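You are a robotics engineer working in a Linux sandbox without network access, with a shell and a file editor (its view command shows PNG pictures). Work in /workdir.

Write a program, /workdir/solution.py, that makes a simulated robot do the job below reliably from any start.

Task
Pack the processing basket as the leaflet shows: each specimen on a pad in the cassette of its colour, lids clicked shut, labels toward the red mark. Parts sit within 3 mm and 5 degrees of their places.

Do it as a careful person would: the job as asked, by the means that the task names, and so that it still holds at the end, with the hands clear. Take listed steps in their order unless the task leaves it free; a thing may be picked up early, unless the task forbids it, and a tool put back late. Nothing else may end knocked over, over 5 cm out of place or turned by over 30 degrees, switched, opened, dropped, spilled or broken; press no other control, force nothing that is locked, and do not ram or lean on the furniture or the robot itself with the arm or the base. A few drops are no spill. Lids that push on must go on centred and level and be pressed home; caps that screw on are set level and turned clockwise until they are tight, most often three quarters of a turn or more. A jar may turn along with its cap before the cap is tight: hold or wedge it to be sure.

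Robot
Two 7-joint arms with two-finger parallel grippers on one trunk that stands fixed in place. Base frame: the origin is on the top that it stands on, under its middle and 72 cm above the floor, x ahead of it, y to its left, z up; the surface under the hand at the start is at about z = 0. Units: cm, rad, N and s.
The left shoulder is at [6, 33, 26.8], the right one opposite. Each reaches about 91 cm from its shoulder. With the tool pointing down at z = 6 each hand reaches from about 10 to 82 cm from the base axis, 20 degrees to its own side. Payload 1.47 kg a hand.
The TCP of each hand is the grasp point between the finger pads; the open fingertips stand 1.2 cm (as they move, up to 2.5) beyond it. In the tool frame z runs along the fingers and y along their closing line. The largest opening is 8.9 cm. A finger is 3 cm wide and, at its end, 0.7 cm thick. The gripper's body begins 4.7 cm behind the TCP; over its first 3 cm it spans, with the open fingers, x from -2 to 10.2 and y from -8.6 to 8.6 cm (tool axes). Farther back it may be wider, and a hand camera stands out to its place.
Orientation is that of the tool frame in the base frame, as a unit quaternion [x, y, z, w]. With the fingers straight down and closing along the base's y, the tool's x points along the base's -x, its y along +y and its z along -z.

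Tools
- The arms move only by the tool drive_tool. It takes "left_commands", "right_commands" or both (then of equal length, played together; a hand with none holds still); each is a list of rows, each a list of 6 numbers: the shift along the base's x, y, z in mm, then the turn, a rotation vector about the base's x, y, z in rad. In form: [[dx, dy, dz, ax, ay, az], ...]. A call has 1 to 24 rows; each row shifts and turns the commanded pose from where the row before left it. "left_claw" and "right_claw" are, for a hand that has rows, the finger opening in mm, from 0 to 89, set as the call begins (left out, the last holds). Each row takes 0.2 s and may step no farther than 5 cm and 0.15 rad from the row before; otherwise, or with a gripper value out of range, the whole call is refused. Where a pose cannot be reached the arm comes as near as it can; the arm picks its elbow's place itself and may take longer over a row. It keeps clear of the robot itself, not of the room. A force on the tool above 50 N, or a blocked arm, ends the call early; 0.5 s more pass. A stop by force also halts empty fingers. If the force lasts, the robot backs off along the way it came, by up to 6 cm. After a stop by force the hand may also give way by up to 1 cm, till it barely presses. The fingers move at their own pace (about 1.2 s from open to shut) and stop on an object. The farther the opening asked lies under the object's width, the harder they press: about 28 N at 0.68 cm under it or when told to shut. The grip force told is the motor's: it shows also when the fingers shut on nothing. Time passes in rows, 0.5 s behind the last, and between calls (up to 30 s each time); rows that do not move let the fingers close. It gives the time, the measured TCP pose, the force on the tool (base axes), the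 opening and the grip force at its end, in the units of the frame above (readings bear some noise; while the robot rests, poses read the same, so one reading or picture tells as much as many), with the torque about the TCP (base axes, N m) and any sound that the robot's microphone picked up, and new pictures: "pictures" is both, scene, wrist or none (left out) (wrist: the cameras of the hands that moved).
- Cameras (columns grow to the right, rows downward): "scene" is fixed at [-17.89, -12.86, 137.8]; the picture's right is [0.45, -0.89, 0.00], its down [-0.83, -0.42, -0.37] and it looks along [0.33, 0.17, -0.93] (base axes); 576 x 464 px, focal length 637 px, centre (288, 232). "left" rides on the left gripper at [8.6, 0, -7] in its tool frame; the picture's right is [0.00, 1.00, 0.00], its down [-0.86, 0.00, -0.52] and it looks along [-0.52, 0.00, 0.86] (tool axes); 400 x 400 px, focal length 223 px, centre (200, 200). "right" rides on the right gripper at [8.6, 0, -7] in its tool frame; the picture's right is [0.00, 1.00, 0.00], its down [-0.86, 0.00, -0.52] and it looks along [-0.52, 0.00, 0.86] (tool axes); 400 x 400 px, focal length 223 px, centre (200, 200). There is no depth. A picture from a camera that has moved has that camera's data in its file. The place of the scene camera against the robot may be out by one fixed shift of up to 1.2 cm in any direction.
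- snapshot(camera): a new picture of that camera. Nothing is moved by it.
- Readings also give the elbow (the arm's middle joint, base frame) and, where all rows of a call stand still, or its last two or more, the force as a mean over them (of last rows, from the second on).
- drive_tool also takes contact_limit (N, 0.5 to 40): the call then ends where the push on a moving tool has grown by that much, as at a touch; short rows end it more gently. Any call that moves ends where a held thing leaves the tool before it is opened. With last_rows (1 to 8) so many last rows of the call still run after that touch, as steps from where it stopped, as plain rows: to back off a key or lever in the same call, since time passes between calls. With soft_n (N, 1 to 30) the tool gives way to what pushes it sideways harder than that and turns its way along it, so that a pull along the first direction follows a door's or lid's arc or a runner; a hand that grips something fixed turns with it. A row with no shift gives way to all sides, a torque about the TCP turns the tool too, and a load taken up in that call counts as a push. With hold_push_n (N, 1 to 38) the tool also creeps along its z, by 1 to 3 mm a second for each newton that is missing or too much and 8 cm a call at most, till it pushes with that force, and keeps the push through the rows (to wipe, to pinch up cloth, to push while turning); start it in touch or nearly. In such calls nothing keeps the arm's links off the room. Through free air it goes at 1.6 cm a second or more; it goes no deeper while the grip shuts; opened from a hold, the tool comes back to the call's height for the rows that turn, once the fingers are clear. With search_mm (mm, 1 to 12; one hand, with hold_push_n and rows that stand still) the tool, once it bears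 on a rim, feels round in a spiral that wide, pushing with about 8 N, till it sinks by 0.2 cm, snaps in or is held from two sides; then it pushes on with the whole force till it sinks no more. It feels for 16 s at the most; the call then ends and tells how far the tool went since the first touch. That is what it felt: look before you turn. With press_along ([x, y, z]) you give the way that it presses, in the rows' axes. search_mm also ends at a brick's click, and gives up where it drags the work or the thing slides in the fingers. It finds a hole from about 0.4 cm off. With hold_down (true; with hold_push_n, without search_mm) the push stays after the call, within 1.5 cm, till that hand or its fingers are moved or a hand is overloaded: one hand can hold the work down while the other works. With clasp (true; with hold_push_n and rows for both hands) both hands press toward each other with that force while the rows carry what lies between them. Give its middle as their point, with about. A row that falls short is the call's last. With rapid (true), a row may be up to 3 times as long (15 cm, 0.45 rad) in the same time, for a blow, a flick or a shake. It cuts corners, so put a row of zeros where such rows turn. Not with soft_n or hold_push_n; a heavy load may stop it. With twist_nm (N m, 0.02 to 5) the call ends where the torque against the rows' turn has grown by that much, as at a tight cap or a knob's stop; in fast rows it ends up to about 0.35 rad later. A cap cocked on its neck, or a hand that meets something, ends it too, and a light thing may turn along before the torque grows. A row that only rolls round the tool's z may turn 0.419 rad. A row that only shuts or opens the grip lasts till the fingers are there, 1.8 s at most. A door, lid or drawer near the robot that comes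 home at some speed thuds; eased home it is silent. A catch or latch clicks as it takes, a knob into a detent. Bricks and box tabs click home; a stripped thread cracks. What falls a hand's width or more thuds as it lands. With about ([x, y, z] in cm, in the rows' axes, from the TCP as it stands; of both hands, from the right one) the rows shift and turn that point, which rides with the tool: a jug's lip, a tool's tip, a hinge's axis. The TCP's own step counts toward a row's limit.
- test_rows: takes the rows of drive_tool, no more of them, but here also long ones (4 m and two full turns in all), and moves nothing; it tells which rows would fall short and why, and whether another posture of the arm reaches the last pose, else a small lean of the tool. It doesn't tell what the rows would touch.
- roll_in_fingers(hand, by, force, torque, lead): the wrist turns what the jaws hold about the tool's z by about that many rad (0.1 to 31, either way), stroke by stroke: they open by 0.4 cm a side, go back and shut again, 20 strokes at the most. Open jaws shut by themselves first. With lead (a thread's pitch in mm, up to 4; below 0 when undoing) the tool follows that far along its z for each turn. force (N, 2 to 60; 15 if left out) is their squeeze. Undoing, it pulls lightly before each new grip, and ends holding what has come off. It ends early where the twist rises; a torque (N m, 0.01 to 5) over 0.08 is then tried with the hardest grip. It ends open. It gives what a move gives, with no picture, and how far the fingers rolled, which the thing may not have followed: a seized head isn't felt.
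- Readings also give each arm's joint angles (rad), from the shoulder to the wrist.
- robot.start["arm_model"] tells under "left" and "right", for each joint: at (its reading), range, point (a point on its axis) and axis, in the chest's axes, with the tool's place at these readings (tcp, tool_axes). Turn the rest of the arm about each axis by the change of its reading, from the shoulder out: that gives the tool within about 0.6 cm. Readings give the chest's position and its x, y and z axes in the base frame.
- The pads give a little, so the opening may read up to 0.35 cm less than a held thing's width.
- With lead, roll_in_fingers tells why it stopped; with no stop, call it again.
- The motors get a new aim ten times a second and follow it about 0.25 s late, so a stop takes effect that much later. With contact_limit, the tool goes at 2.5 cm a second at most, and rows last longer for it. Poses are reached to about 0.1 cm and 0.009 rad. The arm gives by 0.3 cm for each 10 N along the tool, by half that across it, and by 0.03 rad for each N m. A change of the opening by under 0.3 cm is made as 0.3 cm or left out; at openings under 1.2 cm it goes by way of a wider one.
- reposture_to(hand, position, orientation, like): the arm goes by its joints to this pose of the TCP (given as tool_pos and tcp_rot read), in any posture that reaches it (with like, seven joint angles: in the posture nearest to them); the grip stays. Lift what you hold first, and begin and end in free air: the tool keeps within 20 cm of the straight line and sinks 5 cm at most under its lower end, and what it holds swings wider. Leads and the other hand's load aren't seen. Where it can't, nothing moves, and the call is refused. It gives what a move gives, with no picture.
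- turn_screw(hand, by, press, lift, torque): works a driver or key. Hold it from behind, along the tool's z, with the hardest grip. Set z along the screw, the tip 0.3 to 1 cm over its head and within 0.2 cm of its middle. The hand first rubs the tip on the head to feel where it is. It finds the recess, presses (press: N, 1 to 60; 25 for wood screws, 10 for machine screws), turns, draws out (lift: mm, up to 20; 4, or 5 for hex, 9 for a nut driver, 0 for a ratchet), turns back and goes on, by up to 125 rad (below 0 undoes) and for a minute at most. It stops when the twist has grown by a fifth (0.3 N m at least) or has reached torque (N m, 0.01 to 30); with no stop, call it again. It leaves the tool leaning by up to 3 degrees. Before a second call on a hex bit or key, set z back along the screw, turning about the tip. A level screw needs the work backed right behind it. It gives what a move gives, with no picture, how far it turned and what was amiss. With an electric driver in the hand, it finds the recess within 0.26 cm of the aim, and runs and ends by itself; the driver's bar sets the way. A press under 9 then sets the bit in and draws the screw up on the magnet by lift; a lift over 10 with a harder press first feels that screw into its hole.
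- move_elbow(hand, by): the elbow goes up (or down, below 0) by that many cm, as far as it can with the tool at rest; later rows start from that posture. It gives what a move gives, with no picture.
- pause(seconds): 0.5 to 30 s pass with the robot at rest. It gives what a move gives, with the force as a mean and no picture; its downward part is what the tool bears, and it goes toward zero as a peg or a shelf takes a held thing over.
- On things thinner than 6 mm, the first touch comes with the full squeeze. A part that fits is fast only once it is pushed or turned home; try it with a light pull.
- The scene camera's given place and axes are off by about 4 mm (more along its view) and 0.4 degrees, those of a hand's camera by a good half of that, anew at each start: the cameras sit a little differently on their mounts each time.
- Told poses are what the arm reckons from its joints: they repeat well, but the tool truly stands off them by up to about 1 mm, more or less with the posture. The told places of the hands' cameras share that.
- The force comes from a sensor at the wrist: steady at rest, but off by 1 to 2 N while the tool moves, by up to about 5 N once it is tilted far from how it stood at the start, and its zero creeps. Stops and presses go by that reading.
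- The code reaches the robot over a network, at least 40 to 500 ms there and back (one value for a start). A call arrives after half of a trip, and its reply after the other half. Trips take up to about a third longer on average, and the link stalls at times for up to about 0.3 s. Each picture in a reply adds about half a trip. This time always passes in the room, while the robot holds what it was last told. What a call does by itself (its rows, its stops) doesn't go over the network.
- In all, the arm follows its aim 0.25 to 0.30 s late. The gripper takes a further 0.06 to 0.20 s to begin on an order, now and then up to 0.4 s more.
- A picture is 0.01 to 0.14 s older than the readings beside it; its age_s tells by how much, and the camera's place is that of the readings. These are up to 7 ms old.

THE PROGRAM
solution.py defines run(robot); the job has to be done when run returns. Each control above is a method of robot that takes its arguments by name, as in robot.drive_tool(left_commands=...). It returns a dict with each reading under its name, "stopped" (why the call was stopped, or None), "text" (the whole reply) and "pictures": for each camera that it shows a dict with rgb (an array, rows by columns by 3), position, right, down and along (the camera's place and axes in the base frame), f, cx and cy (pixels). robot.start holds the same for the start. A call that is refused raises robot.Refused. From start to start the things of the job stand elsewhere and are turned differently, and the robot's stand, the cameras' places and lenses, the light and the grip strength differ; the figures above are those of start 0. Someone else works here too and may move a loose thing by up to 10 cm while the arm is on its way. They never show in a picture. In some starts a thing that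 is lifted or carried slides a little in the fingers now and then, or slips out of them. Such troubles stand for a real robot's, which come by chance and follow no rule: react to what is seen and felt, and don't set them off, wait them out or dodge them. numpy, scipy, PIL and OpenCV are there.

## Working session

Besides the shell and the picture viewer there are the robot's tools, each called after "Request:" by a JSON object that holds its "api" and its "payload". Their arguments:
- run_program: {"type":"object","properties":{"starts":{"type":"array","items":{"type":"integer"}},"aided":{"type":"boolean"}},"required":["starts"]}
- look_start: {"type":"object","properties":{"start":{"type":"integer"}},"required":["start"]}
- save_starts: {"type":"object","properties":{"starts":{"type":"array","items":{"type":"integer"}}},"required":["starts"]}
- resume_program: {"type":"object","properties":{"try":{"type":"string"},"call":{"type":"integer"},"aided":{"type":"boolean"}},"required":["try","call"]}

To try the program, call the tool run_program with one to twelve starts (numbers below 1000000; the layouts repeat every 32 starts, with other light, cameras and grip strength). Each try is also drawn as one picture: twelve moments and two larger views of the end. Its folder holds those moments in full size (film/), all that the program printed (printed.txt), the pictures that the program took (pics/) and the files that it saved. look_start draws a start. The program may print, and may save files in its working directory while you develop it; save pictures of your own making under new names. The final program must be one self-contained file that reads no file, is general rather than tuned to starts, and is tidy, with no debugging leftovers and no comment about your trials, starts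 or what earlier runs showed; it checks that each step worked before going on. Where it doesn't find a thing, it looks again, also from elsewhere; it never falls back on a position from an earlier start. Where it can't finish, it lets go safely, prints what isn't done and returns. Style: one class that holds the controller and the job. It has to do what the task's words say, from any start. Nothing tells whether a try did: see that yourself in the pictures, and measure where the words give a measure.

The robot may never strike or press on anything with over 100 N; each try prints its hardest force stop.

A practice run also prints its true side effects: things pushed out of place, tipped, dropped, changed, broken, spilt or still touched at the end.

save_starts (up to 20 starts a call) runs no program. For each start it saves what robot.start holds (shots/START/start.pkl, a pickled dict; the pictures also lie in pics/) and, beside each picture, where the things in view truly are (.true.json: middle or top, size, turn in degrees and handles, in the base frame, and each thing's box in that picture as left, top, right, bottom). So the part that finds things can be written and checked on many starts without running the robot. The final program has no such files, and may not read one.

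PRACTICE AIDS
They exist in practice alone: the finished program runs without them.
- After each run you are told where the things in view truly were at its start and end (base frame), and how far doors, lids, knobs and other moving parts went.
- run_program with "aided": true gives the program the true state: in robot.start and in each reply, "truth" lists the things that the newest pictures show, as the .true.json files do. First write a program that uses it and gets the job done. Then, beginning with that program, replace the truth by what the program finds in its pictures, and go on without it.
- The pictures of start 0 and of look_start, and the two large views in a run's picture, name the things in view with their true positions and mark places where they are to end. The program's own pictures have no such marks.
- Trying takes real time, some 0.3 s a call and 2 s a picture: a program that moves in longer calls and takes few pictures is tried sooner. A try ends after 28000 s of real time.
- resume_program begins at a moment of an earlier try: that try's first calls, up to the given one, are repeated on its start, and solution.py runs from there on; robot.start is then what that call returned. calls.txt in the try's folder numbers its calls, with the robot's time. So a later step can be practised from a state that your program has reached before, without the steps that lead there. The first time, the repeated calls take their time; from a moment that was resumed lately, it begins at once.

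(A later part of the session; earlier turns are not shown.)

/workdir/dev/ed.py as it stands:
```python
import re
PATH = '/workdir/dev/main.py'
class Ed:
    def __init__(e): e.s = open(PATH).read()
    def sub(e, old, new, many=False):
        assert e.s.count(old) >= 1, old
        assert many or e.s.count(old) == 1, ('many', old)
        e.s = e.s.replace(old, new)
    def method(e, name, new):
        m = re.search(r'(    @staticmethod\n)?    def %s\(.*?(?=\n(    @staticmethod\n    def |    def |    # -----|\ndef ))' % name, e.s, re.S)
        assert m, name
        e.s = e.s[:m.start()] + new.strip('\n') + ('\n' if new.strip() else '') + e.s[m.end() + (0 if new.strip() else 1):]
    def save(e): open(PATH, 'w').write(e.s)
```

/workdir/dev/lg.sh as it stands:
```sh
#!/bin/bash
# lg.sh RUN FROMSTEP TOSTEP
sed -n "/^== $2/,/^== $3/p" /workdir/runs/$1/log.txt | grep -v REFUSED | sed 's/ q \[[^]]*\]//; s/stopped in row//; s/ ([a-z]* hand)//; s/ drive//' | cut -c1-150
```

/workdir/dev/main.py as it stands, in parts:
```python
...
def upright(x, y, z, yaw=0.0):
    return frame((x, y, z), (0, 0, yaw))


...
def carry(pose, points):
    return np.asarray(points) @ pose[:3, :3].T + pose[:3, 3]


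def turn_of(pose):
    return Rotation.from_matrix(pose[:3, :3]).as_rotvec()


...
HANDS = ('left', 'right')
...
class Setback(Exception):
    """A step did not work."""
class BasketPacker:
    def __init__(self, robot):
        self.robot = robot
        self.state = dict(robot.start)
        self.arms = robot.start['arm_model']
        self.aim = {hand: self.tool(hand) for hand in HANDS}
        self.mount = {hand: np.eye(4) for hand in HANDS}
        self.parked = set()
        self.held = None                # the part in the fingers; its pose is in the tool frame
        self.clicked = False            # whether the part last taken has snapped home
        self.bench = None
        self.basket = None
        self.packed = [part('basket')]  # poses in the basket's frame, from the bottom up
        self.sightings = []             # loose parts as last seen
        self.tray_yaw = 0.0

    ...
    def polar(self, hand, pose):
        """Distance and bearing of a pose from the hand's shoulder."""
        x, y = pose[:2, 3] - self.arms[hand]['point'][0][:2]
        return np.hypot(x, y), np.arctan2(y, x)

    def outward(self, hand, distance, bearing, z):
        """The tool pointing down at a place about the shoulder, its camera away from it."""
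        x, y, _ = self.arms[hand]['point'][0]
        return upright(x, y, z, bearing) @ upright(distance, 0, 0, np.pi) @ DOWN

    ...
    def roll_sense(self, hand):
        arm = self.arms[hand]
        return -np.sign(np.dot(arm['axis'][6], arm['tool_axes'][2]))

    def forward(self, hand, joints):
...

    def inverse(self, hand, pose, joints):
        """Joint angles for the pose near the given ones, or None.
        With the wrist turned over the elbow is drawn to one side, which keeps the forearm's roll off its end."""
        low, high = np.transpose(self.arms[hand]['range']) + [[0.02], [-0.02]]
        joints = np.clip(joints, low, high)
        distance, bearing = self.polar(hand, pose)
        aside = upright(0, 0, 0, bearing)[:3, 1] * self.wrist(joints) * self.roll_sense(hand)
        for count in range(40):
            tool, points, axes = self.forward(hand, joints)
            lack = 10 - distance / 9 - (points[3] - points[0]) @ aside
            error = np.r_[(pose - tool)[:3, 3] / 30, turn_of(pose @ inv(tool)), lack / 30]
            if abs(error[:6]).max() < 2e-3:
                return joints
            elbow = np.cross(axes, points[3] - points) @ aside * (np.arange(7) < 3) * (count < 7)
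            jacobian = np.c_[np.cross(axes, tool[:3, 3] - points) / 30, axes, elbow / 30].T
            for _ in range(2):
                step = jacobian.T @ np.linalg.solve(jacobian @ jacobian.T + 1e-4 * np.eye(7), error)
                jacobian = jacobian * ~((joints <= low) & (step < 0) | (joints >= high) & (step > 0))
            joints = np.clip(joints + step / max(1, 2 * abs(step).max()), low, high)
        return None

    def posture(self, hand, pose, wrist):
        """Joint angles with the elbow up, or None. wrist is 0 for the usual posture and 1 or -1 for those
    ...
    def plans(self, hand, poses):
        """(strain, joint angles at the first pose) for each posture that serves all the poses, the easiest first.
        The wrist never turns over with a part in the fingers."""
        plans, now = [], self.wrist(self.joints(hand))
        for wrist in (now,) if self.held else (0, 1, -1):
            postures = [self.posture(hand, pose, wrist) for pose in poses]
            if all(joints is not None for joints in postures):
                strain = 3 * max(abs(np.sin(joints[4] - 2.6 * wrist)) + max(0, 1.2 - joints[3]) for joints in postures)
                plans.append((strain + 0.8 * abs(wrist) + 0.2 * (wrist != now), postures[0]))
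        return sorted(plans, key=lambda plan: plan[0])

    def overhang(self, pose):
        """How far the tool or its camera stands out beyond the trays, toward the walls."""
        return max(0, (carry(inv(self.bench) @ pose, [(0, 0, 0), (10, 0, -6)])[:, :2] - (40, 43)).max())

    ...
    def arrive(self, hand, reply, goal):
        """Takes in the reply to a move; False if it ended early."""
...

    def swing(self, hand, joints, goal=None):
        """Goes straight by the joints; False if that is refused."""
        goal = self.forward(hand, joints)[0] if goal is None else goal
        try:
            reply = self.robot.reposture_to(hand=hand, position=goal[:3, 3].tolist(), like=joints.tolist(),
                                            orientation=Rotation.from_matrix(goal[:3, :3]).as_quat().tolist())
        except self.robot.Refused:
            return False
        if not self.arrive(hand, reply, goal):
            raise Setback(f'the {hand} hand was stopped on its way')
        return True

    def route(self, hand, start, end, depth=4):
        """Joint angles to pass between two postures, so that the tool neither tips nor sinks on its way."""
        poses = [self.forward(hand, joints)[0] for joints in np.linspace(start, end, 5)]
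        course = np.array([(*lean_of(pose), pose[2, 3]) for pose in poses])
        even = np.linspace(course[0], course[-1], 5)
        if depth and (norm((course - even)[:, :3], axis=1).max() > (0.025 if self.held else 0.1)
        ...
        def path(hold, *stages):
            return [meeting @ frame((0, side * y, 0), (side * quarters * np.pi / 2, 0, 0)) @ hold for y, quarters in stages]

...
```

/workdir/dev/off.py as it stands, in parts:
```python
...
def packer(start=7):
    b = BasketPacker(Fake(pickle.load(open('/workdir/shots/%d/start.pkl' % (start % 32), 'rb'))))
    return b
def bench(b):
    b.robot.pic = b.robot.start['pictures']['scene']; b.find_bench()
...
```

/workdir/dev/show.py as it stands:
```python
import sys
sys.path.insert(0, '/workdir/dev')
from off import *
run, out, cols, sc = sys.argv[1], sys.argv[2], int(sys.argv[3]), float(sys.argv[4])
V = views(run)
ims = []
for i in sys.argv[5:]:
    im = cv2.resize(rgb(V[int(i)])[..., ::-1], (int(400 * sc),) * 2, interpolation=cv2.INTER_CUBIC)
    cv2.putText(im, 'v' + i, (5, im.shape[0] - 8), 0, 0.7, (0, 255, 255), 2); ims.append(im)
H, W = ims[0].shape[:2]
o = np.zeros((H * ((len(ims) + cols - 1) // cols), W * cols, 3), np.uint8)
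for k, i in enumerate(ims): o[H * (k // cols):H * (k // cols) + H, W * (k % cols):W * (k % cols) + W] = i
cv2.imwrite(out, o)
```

```bash
cd /workdir && cat runs/0{17,19,20,22}*/log.txt | grep -o '\] [^]]*$' | grep -v '^] *$' | grep -iv 'touch\|yaw\|[0-9]s$' | sed 's/[0-9.]\+/N/g' | sort | uniq -c | sort -rn | head -20 | cut -c1-220; dev/lg.sh 022_start39 4:pad 5:specimen | head -70
```

```text
     68 ] snap  
     13 ]  stopped in row N (right hand): the held thing left the tool 
     12 ]  stopped (right hand): the held thing left the tool 
     10 ]  stopped in row N (left hand): the held thing left the tool 
      9 ]  stopped (right hand): the arm was blocked (forearm on something outside) 
      9 ]  (N/N)
      8 ] thud stopped (left hand): the held thing left the tool 
      8 ]  stopped (right hand): the arm was blocked 
      6 ]  stopped in row N (left hand): the arm was blocked (forearm on something outside) 
      5 ]  stopped (left hand): the held thing left the tool 
      3 ] thud stopped (right hand): the held thing left the tool 
      3 ] DROPPED
      3 ] ASTRAY
      3 ]   t: N
      2 ] thud stopped in row N (left hand): the held thing left the tool 
      1 ] thud stopped in row N (right hand): the held thing left the tool 
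      1 ]  stopped in row N (right hand): the force on the tool passed its limit at N N (the readings are from after the stop) 
== 4:pad teal #344 t=748.4 real=1473
  #345 right t 751.0 [29.7, 9.3, 13.03] F [0.0, -0.1, 0.5] w 5.45 0.0   
  hover #349 4:pad right (0, 0) cost 0.0 [21.09 -35.03 13.00 y178.0 t0.0] [-0.9 -0.5  0.5  2.8 -2.8 -0.9  2.5] 11s
  v57 inspect 4:pad True [21.03 -35.07 1.10 y-90.0 t0.0] err [-0.07  0.03  0.  ] yaw 0.0 tilt 0 (44/44)
  v58 both [21.04 -35.08 1.08 y-89.8 t0.2] err [-0.06  0.02 -0.02] yaw 0.2 tilt 0 (88/88)
  #356 right t 770.6 [21.04, -35.15, 3.61] F [-0.2, -0.2, 0.7] w 4.39 18.1   
  #362 repos right t 782.2 [33.44, -21.25, 13.85] F [0.4, 0.0, 0.3] w 3.91 0.1 thud stopped: the held thing left the tool 
* SETBACK #363 v59 4:pad the pad left the fingers
  v60 both [19.41 -8.76 1.10 y-98.0 t0.0] err [-1.49  2.34  0.  ] yaw -8.0 tilt 0 (0/0)
  v60 both [20.97 -19.08 1.01 y-89.9 t0.4] err [-0.04  0.02 -0.09] yaw 0.1 tilt 0 (34/34)
*   v60 examine 4:pad [33.45 -21.26 11.34 y55.1 t0.3] -> [31.77 -23.66 0.93 y-114.0 t14.5]  err [ 0.02 -0.05 -0.08] yaw -0.0 tilt 165 22s
*   v61 spots 4:pad 8 ['[40.31 -1.40 0.00 y-89.8 t0.0]'] 6s
  #374 right t 808.0 [46.12, -20.55, 24.01] F [0.0, 0.0, 0.5] w 5.45 0.0   
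  hover #377 4:pad right (0, 0) cost 0.0 [28.40 -22.88 14.27 y-23.4 t14.5] [ 0.5 -0.9  0.1  3.1 -0.1  0.8 -2.1] 20s
  v63 both [31.86 -23.69 0.91 y-114.2 t13.3] err [ 0.11 -0.08 -0.09] yaw -0.2 tilt 165 (78/88)
  #382 right t 823.0 [31.24, -23.53, 4.12] F [-0.6, -0.1, 1.6] w 5.45 0.2   6: TOUCH 
  #383 right t 824.3 [31.24, -23.53, 4.12] F [-0.4, -0.5, 1.5] w 5.45 0.0   2: TOUCH 
*   close_on failed #383 4:pad (78/88)
  v65 both [19.41 -8.76 1.10 y-98.0 t0.0] err [-1.49  2.34  0.  ] yaw -8.0 tilt 0 (0/0)
  v65 both [20.99 -19.08 1.09 y-89.6 t2.3] err [-0.01  0.03 -0.01] yaw 0.4 tilt 0 (32/32)
*   v65 examine 4:pad [31.86 -23.69 0.91 y-114.2 t13.3] -> [31.75 -23.65 0.96 y-114.0 t14.2]  err [ 0.   -0.04 -0.04] yaw -0.0 tilt 165 13s
  hover #390 4:pad right (0, 0) cost 0.0 [28.45 -23.03 14.24 y-23.2 t14.2] [ 0.5 -1.   0.1  3.1 -0.1  0.8 -2.1] 5s
  v67 both [31.84 -23.67 0.94 y-114.3 t12.6] err [ 0.1  -0.05 -0.06] yaw -0.3 tilt 165 (76/88)
  #395 right t 843.0 [31.22, -23.32, 4.07] F [-0.7, 0.5, 2.1] w 5.45 0.2   5: TOUCH 
  #396 right t 844.3 [31.26, -23.37, 4.08] F [-0.3, 0.5, 2.1] w 5.45 0.1   2: TOUCH 
*   close_on failed #396 4:pad (76/88)
  v69 both [19.41 -8.76 1.10 y-98.0 t0.0] err [-1.49  2.34  0.  ] yaw -8.0 tilt 0 (0/0)
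  v69 both [20.97 -19.05 1.07 y-89.7 t0.8] err [-0.03  0.06 -0.03] yaw 0.3 tilt 0 (30/30)
*   v69 examine 4:pad [31.84 -23.67 0.94 y-114.3 t12.6] -> [31.77 -23.64 0.91 y-114.0 t14.4]  err [ 0.02 -0.03 -0.1 ] yaw -0.0 tilt 165 12s
*   hover #403 4:pad right (0, -1) cost 4.6 [31.62 -24.09 13.31 y-23.4 t3.5] [ 0.3 -0.6 -0.   2.9 -0.   0.8 -2.4] 11s
  v71 both [31.82 -23.67 0.90 y-114.3 t13.2] err [ 0.08 -0.05 -0.11] yaw -0.3 tilt 165 (84/88)
  #408 right t 865.4 [32.36, -23.85, 3.84] F [0.1, -0.1, 1.4] w 5.45 0.4   7: TOUCH 
  #409 right t 866.9 [32.4, -23.82, 3.83] F [0.0, 0.1, 0.6] w 5.45 0.0   1: TOUCH 
  #410 right t 868.6 [32.39, -23.78, 3.91] F [-0.3, 1.0, 3.4] w 3.91 0.0   
  #411 right t 870.1 [32.42, -23.87, 3.82] F [0.4, 0.5, 1.4] w 5.45 0.1   
*   close_on failed #411 4:pad (84/88)
  v73 both [19.41 -8.76 1.10 y-98.0 t0.0] err [-1.49  2.34  0.  ] yaw -8.0 tilt 0 (0/0)
  v73 both [20.98 -19.06 1.02 y-89.9 t2.6] err [-0.03  0.04 -0.08] yaw 0.1 tilt 0 (30/30)
*   v73 examine 4:pad [31.82 -23.67 0.90 y-114.3 t13.2] -> [31.70 -23.58 0.00 y-113.3 t0.0]  err [ 0.   -0.08 -0.4 ] yaw 0.7 tilt 180 12s
  hover #418 4:pad right (0, 0) cost 0.0 [31.70 -23.58 13.00 y-23.3 t0.0] [ 0.3 -0.6  0.   2.8  0.   0.8 -2.4] 12s
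  v75 both [31.75 -23.58 0.20 y-113.9 t0.3] err [ 0.05 -0.08 -0.2 ] yaw 0.1 tilt 180 (82/88)
  #423 right t 891.3 [31.81, -23.5, 3.82] F [0.1, 0.0, 1.0] w 5.45 0.2   3: TOUCH 
  #424 right t 892.6 [31.81, -23.49, 3.82] F [0.1, 0.1, 1.0] w 5.45 0.1   2: TOUCH 
*   close_on failed #424 4:pad (82/88)
  v77 both [19.41 -8.76 1.10 y-98.0 t0.0] err [-1.49  2.34  0.  ] yaw -8.0 tilt 0 (0/0)
  v77 both [20.96 -19.07 1.03 y-89.6 t2.3] err [-0.04  0.04 -0.07] yaw 0.4 tilt 0 (32/32)
*   v77 examine 4:pad [31.75 -23.58 0.00 y-113.9 t0.0] -> [31.70 -23.57 0.00 y-113.4 t0.0]  err [ 0.   -0.07 -0.4 ] yaw 0.6 tilt 180 9s
*   hover #431 4:pad right (0, 1) cost 4.0 [30.14 -22.89 13.00 y-23.4 t0.0] [ 0.4 -0.6 -0.   2.9 -0.   0.9 -2.3] 14s
  v79 both [31.78 -23.60 0.18 y-113.6 t0.7] err [ 0.08 -0.1  -0.22] yaw 0.4 tilt 180 (82/88)
  #436 right t 912.9 [30.29, -22.85, 3.82] F [-0.2, 0.0, 1.4] w 5.45 0.4   3: TOUCH 
  #437 right t 914.3 [30.3, -22.84, 3.82] F [0.0, 0.5, 1.1] w 5.45 0.1   3: TOUCH 
*   close_on failed #437 4:pad (82/88)
  v81 both [19.41 -8.76 1.10 y-98.0 t0.0] err [-1.49  2.34  0.  ] yaw -8.0 tilt 0 (0/0)
  v81 both [20.98 -19.07 1.03 y-89.6 t2.5] err [-0.03  0.03 -0.07] yaw 0.4 tilt 0 (32/32)
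*   v81 examine 4:pad [31.78 -23.60 0.00 y-113.6 t0.0] -> [31.73 -23.57 0.00 y-113.3 t0.0]  err [ 0.03 -0.07 -0.4 ] yaw 0.7 tilt 180 13s
  #443 right t 927.9 [32.08, -28.06, 16.01] F [0.3, 0.2, 0.6] w 6.44 0.0   
*   hover #445 4:pad right (1, 0) cost 4.5 [31.73 -23.57 13.00 y-113.3 t0.0] [ 0.4 -0.6  0.   2.8  0.   0.9 -0.8] 19s
  v83 both [31.62 -23.65 0.21 y-113.7 t1.5] err [-0.08 -0.15 -0.19] yaw 0.3 tilt 180 (81/88)
  #450 right t 940.0 [31.63, -23.61, 3.66] F [0.0, 0.1, 1.4] w 6.44 0.1   5: TOUCH 
  #451 right t 941.5 [31.65, -23.61, 3.61] F [-0.7, 0.3, 2.5] w 6.44 0.0   3: TOUCH 
*   close_on failed #451 4:pad (81/88)
  v85 both [19.41 -8.76 1.10 y-98.0 t0.0] err [-1.49  2.34  0.  ] yaw -8.0 tilt 0 (0/0)
  v85 both [20.99 -19.08 1.05 y-89.7 t2.6] err [-0.02  0.03 -0.05] yaw 0.3 tilt 0 (34/34)
*   v85 examine 4:pad [31.62 -23.65 0.40 y-113.7 t0.0] -> [31.70 -23.57 0.40 y-113.3 t0.0]  err [-0.   -0.07  0.  ] yaw 0.7 tilt 180 15s
*   hover #458 4:pad right (1, 1) cost 5.5 [31.22 -24.67 13.00 y-113.3 t0.0] [ 0.3 -0.6  0.   2.9 -0.   0.9 -0.8] 14s
  v87 both [31.62 -23.63 0.21 y-113.8 t2.3] err [-0.08 -0.14 -0.19] yaw 0.2 tilt 180 (83/88)
  #463 right t 965.6 [31.23, -24.69, 3.68] F [0.1, -0.1, 1.1] w 6.44 0.1   5: TOUCH 
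  #464 right t 967.2 [31.06, -24.66, 3.35] F [-0.6, 0.9, 1.8] w 6.44 0.0   4: TOUCH 
  #465 right t 968.6 [31.09, -24.7, 3.23] F [-1.0, 0.5, 1.3] w 6.44 0.1   3: TOUCH 
*   close_on failed #465 4:pad (83/88)
```

```bash
cd /workdir && python3 dev/show.py 022_start39 /tmp/a.png 3 1.1 59 61 62 66 70 74
```

```text
(no output)
```

View /tmp/a.png

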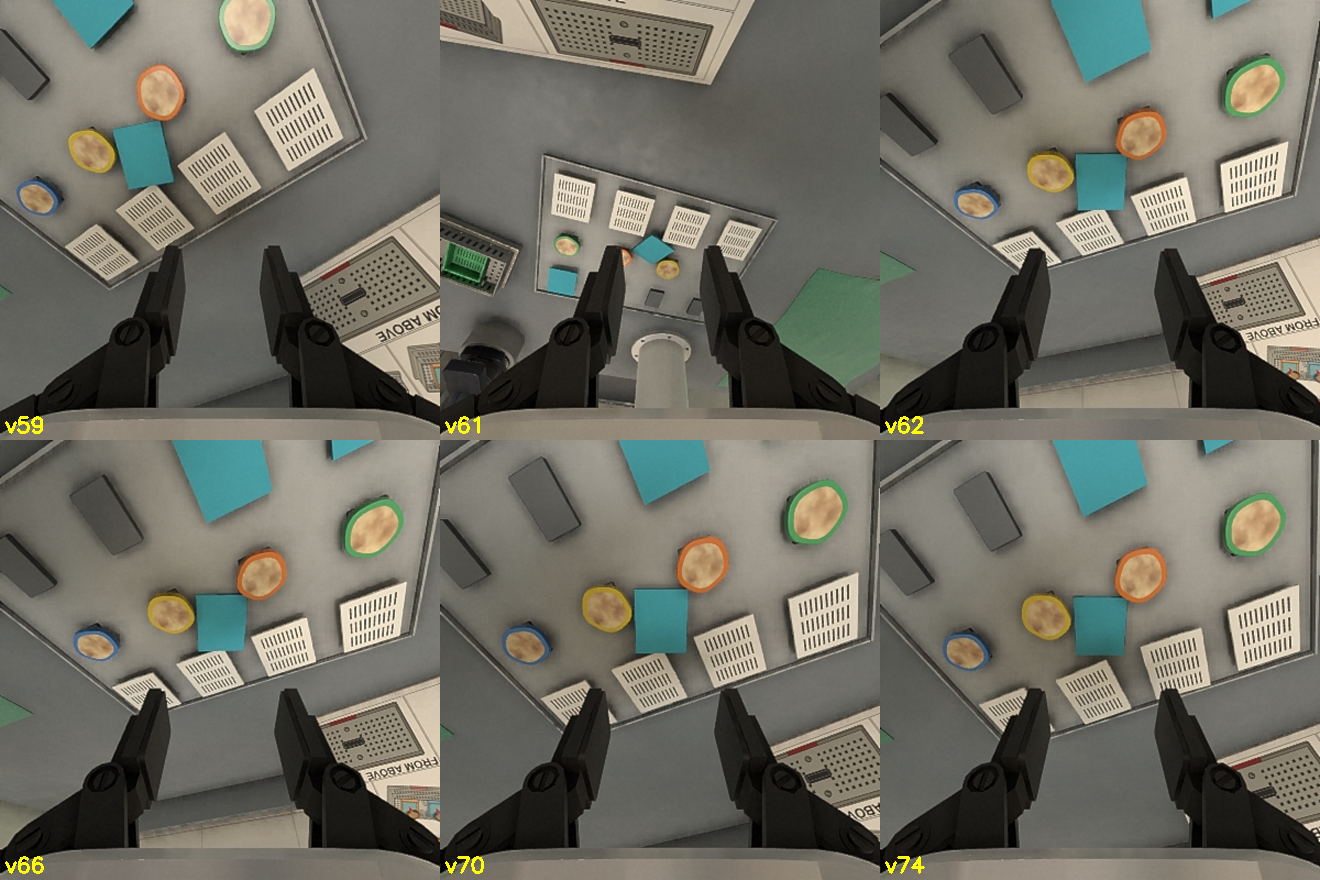

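```bash
cd /workdir && grep '^\*' runs/022_start39/log.txt | tail -22 | cut -c1-170; python3 dev/show.py 022_start39 /tmp/a.png 4 0.85 115 116 117 118
```

```text
*   v73 examine 4:pad [31.82 -23.67 0.90 y-114.3 t13.2] -> [31.70 -23.58 0.00 y-113.3 t0.0]  err [ 0.   -0.08 -0.4 ] yaw 0.7 tilt 180 12s
*   close_on failed #424 4:pad (82/88)
*   v77 examine 4:pad [31.75 -23.58 0.00 y-113.9 t0.0] -> [31.70 -23.57 0.00 y-113.4 t0.0]  err [ 0.   -0.07 -0.4 ] yaw 0.6 tilt 180 9s
*   hover #431 4:pad right (0, 1) cost 4.0 [30.14 -22.89 13.00 y-23.4 t0.0] [ 0.4 -0.6 -0.   2.9 -0.   0.9 -2.3] 14s
*   close_on failed #437 4:pad (82/88)
*   v81 examine 4:pad [31.78 -23.60 0.00 y-113.6 t0.0] -> [31.73 -23.57 0.00 y-113.3 t0.0]  err [ 0.03 -0.07 -0.4 ] yaw 0.7 tilt 180 13s
*   hover #445 4:pad right (1, 0) cost 4.5 [31.73 -23.57 13.00 y-113.3 t0.0] [ 0.4 -0.6  0.   2.8  0.   0.9 -0.8] 19s
*   close_on failed #451 4:pad (81/88)
*   v85 examine 4:pad [31.62 -23.65 0.40 y-113.7 t0.0] -> [31.70 -23.57 0.40 y-113.3 t0.0]  err [-0.   -0.07  0.  ] yaw 0.7 tilt 180 15s
*   hover #458 4:pad right (1, 1) cost 5.5 [31.22 -24.67 13.00 y-113.3 t0.0] [ 0.3 -0.6  0.   2.9 -0.   0.9 -0.8] 14s
*   close_on failed #465 4:pad (83/88)
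*   v103 hold 6:specimen [0.25 -0.00 -0.18 y0.0 t7.3] err [-0.03 -0.03  0.25] yaw -0.5 tilt 0 (16/20)
*   v108 spots flip 7 ['[39.52 1.33 0.00 y-89.8 t0.0]'] 5s
*   set aside #592 flip [39.58 1.29 0.15 y90.2 t0.2] 
*   v112 examine 7:lid [39.58 1.29 0.15 y90.2 t0.2] -> [39.56 1.29 0.00 y-90.0 t0.0] UPTURNED  150s
* SETBACK #614 v115 7:lid the upturned lid left the fingers
*   v118 examine 7:lid [39.84 35.39 24.03 y46.9 t0.5] -> False  err [ 3.94 -3.01 23.23] yaw 46.9 tilt 180 86s
* SETBACK #637 v121 7:lid the lid left the fingers
*   v122 examine 7:lid [31.15 8.02 10.67 y-114.6 t0.2] -> [32.80 7.27 0.00 y-102.1 t0.0]  err [ -3.1  -31.13  -0.8 ] yaw 77.9 tilt 180 10s
*   v130 spots flip 7 ['[39.42 1.28 0.00 y-89.8 t0.0]'] 6s
*   set aside #711 flip [39.31 10.18 24.15 y43.9 t0.5] ASTRAY
*   v134 examine 8:lid [39.31 10.18 24.15 y43.9 t0.5] -> False   178s
```

View /tmp/a.png

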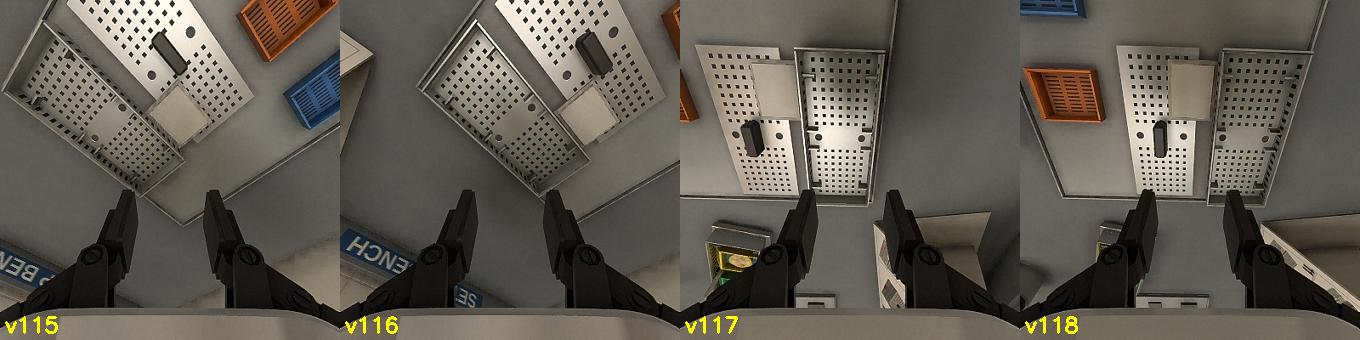

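```bash
cd /workdir && cp dev/main.py dev/main_v7.py && cat > dev/e8.py <<'E'
from ed import *
e = Ed()
e.method('inverse', '''
    def inverse(self, hand, pose, joints):
        """Joint angles for the pose near the given ones, or None. The elbow is drawn in from the walls;
        with the wrist turned over it is drawn to one side, which keeps the forearm's roll off its end."""
        low, high = np.transpose(self.arms[hand]['range']) + [[0.02], [-0.02]]
        joints, wrist = np.clip(joints, low, high), self.wrist(joints)
        distance, bearing = self.polar(hand, pose)
        aside = upright(0, 0, 0, bearing)[:3, 1] * (wrist or -1) * self.roll_sense(hand)
        for count in range(40):
            tool, points, axes = self.forward(hand, joints)
            lack = 10 - distance / 9 - (points[3] - points[0]) @ aside if wrist else self.bulge(hand, points, axes)
            error = np.r_[(pose - tool)[:3, 3] / 30, turn_of(pose @ inv(tool)), lack / 30]
            if abs(error[:6]).max() < 2e-3:
                return joints
            elbow = np.cross(axes, points[3] - points) @ aside * (np.arange(7) < 3) * (count < 7 and lack != 0)
            jacobian = np.c_[np.cross(axes, tool[:3, 3] - points) / 30, axes, elbow / 30].T
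            for _ in range(2):
                step = jacobian.T @ np.linalg.solve(jacobian @ jacobian.T + 1e-4 * np.eye(7), error)
                jacobian = jacobian * ~((joints <= low) & (step < 0) | (joints >= high) & (step > 0))
            joints = np.clip(joints + step / max(1, 2 * abs(step).max()), low, high)
        return None
''')
e.sub('''                plans.append((strain + 0.8 * abs(wrist)''', '''                strain += max(self.bulge(hand, *self.forward(hand, joints)[1:]) for joints in postures) / 3
                plans.append((strain + 0.8 * abs(wrist)''')
e.method('overhang', '''
    def overhang(self, pose, points=((0, 0, 0), (10, 0, -6))):
        """How far points in a frame, or else the tool and its camera, stand out beyond the trays toward the walls."""
        return max(0, (carry(inv(self.bench) @ pose, points)[:, :2] - (40, 43)).max())

    def bulge(self, hand, points, axes):
        """The overhang of the elbow's housing, which sits on the arm's outer side."""
        return self.overhang(np.eye(4), [points[3] + 6.5 * self.roll_sense(hand) * axes[3]])
''')
e.sub('''        self.parked = set()
''', '''        self.parked = set()
        self.barred = {hand: [] for hand in HANDS}
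''')
e.method('swing', '''
    def swing(self, hand, joints, goal=None):
        """Goes straight by the joints; False if that is refused or was blocked before."""
        if any(norm((joints - barred)[:6]) < 0.2 for barred in self.barred[hand]):
            return False
        goal = self.forward(hand, joints)[0] if goal is None else goal
        try:
            reply = self.robot.reposture_to(hand=hand, position=goal[:3, 3].tolist(), like=joints.tolist(),
                                            orientation=Rotation.from_matrix(goal[:3, :3]).as_quat().tolist())
        except self.robot.Refused:
            return False
        if 'blocked' in (reply['stopped'] or ''):
            self.barred[hand].append(joints)
        if not self.arrive(hand, reply, goal):
            raise Setback(f'the {hand} hand was stopped on its way')
        return True
''')
e.save()
E
cd dev && python3 e8.py && cat > /tmp/h2.py <<'E'
import sys; sys.path.insert(0,'/workdir/dev')
from off import *
def hous(b,h,q):
    T,P,A=b.forward(h,np.array(q)); side=1 if h=='left' else -1
    return carry(inv(b.bench),P[3]+side*6.5*A[3])[:2]
for s,h in ((25,'right'),(12,'left')):
    b=packer(s); bench(b); print(s,h,b.roll_sense(h))
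    for r,be,z in ((26,0.5,30),(26,0.2,30),(26,0,30),(26,-0.3,30),(22,0.4,16),(22,-0.4,16),(35,0.6,28),(50,0.8,13),(65,0.7,13),(50,0.1,13),(18,-0.8,3),(18,0,3),(15,-0.5,3),(24,-1,13)):
        T=b.outward(h,r,be,z); t=time.time(); P=b.plans(h,[T])
        print(r,be,z,'%.1f'%b.overhang(T),[(round(c,1),b.wrist(q),hous(b,h,q).round(0).tolist()) for c,q in P], P and P[0][1].round(1))
E
python3 /tmp/h2.py | sed 's/np.float64//g'
```

```text
25 right -1.0
26 0.5 30 0.0 [((0.9), 0, [40.0, -76.0]), ((2.3), -1, [41.0, -61.0]), ((6.5), 1, [54.0, -54.0])] [-0.1 -0.9  0.4  2.5  0.3  1.5 -0.4]
26 0.2 30 1.3 [((0.8), 0, [36.0, -75.0]), ((2.1), -1, [40.0, -61.0]), ((6.8), 1, [55.0, -57.0])] [-0.3 -0.8  0.4  2.5  0.3  1.5 -0.3]
26 0 30 8.4 [((0.6), 0, [36.0, -75.0]), ((1.9), -1, [40.0, -61.0]), ((6.8), 1, [55.0, -60.0])] [-0.4 -0.8  0.3  2.5  0.2  1.5 -0.2]
26 -0.3 30 18.5 [((0.3), 0, [36.0, -75.0]), ((1.9), -1, [40.0, -60.0]), ((6.4), 1, [54.0, -64.0])] [-0.5 -0.8  0.1  2.5  0.1  1.4 -0.1]
22 0.4 16 0.0 [((1.2), 0, [40.0, -79.0]), ((1.9), -1, [41.0, -61.0]), ((6.6), 1, [55.0, -55.0])] [-0.1 -1.   0.5  2.9  0.4  1.2 -0.4]
22 -0.4 16 19.4 [((0.4), 0, [33.0, -77.0]), ((1.7), -1, [39.0, -60.0]), ((6.1), 1, [53.0, -66.0])] [-0.5 -0.9  0.1  2.9  0.1  1.1 -0.1]
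35 0.6 28 0.0 [((1.0), 0, [40.0, -68.0]), ((1.8), -1, [39.0, -52.0]), ((4.7), 1, [49.0, -45.0])] [-0.2 -0.6  0.6  2.3  0.3  1.3 -0.3]
50 0.8 13 0.0 [((0.1), 0, [40.0, -46.0]), ((1.4), -1, [30.0, -39.0])] [ 0.8  0.2 -0.   2.1  0.   0.9 -0. ]
65 0.7 13 0.0 [((0.1), 0, [36.0, -35.0])] [ 0.7  0.7  0.   1.3 -0.   1.1  0. ]
50 0.1 13 7.1 [((1.3), 0, [40.0, -47.0]), ((3.1), -1, [45.0, -36.0]), ((6.1), 1, [54.0, -35.0])] [ 1.1  0.4 -1.   2.   0.4  0.9 -0.3]
18 -0.8 3 24.9 [((2.7), -1, [44.0, -55.0]), ((3.0), 0, [14.0, -47.0]), ((6.5), 1, [55.0, -66.0])] [-2.4 -0.3  1.4  2.8 -2.4 -0.5  2.2]
18 0 3 6.9 [((1.6), -1, [40.0, -54.0]), ((3.0), 0, [14.0, -70.0]), ((7.0), 1, [57.0, -54.0])] [-1.6 -0.3  1.4  2.8 -2.4 -0.5  2.2]
15 -0.5 3 17.5 [((1.6), -1, [40.0, -56.0]), ((6.7), 1, [56.0, -64.0])] [-1.9 -0.3  1.1  2.9 -2.4 -0.5  2.2]
24 -1 13 33.1 [((0.1), 0, [29.0, -70.0]), ((2.3), -1, [42.0, -57.0]), ((4.9), 1, [50.0, -70.0])] [-1.  -0.7  0.   2.9  0.   0.9 -0. ]
12 left 1.0
26 0.5 30 13.3 [((0.0), 0, [-39.0, 33.0]), ((1.9), -1, [-23.0, 35.0]), ((3.8), 1, [-28.0, 49.0])] [-0.5 -0.8  0.   2.5  0.   1.4 -0. ]
26 0.2 30 3.4 [((0.0), 0, [-40.0, 39.0]), ((1.9), -1, [-24.0, 35.0]), ((4.3), 1, [-24.0, 50.0])] [-0.2 -0.8  0.   2.5  0.   1.4 -0. ]
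26 0 30 0.0 [((0.0), 0, [-39.0, 42.0]), ((1.9), -1, [-24.0, 36.0]), ((4.3), 1, [-22.0, 50.0])] [-0.  -0.8  0.   2.5  0.   1.4 -0. ]
26 -0.3 30 0.0 [((0.3), 0, [-38.0, 43.0]), ((1.9), -1, [-24.0, 37.0]), ((4.1), 1, [-18.0, 50.0])] [ 0.1 -0.8  0.2  2.5  0.1  1.4 -0.1]
22 0.4 16 8.3 [((0.1), 0, [-42.0, 34.0]), ((1.7), -1, [-23.0, 35.0]), ((3.9), 1, [-28.0, 49.0])] [-0.4 -0.9  0.   2.9  0.   1.1 -0. ]
22 -0.4 16 0.0 [((0.7), 0, [-41.0, 43.0]), ((1.7), -1, [-25.0, 36.0]), ((4.0), 1, [-17.0, 50.0])] [ 0.1 -0.9  0.3  2.9  0.2  1.1 -0.2]
35 0.6 28 21.7 [((0.1), 0, [-32.0, 37.0]), ((1.8), -1, [-17.0, 41.0]), ((5.0), 1, [-22.0, 53.0])] [-0.6 -0.4  0.   2.3  0.   1.3 -0. ]
50 0.8 13 39.6 [((1.5), 0, [-11.0, 43.0]), ((7.8), 1, [-14.0, 62.0])] [ 0.2  0.4 -1.1  2.   0.5  0.9 -0.3]
65 0.7 13 45.9 [((3.2), 0, [5.0, 44.0])] [ 0.   1.4 -1.6  1.2  1.4  1.7 -0.5]
50 0.1 13 3.8 [((0.4), 0, [-11.0, 43.0]), ((1.4), -1, [0.0, 42.0]), ((4.1), 1, [0.0, 51.0])] [ 0.3  0.2 -0.4  2.1  0.1  0.9 -0.1]
18 -0.8 3 0.0 [((1.5), -1, [-20.0, 33.0]), ((1.5), 1, [-7.0, 42.0]), ((3.0), 0, [-51.0, 30.0])] [-0.8 -0.3  1.4  2.8 -2.4 -0.5  2.2]
18 0 3 0.0 [((1.5), -1, [-18.0, 35.0]), ((3.0), 0, [-37.0, 11.0]), ((4.3), 1, [-16.0, 51.0])] [-1.6 -0.3  1.4  2.8 -2.4 -0.5  2.2]
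15 -0.5 3 0.0 [((1.5), -1, [-22.0, 34.0]), ((3.0), 1, [-11.0, 48.0])] [-0.9 -0.3  1.1  2.9 -2.4 -0.5  2.2]
24 -1 13 0.0 [((1.5), 1, [-9.0, 42.0]), ((1.5), -1, [-22.0, 35.0]), ((1.8), 0, [-39.0, 43.0])] [ 2.3 -0.3 -1.1  2.5  2.8 -0.8 -2.7]
```

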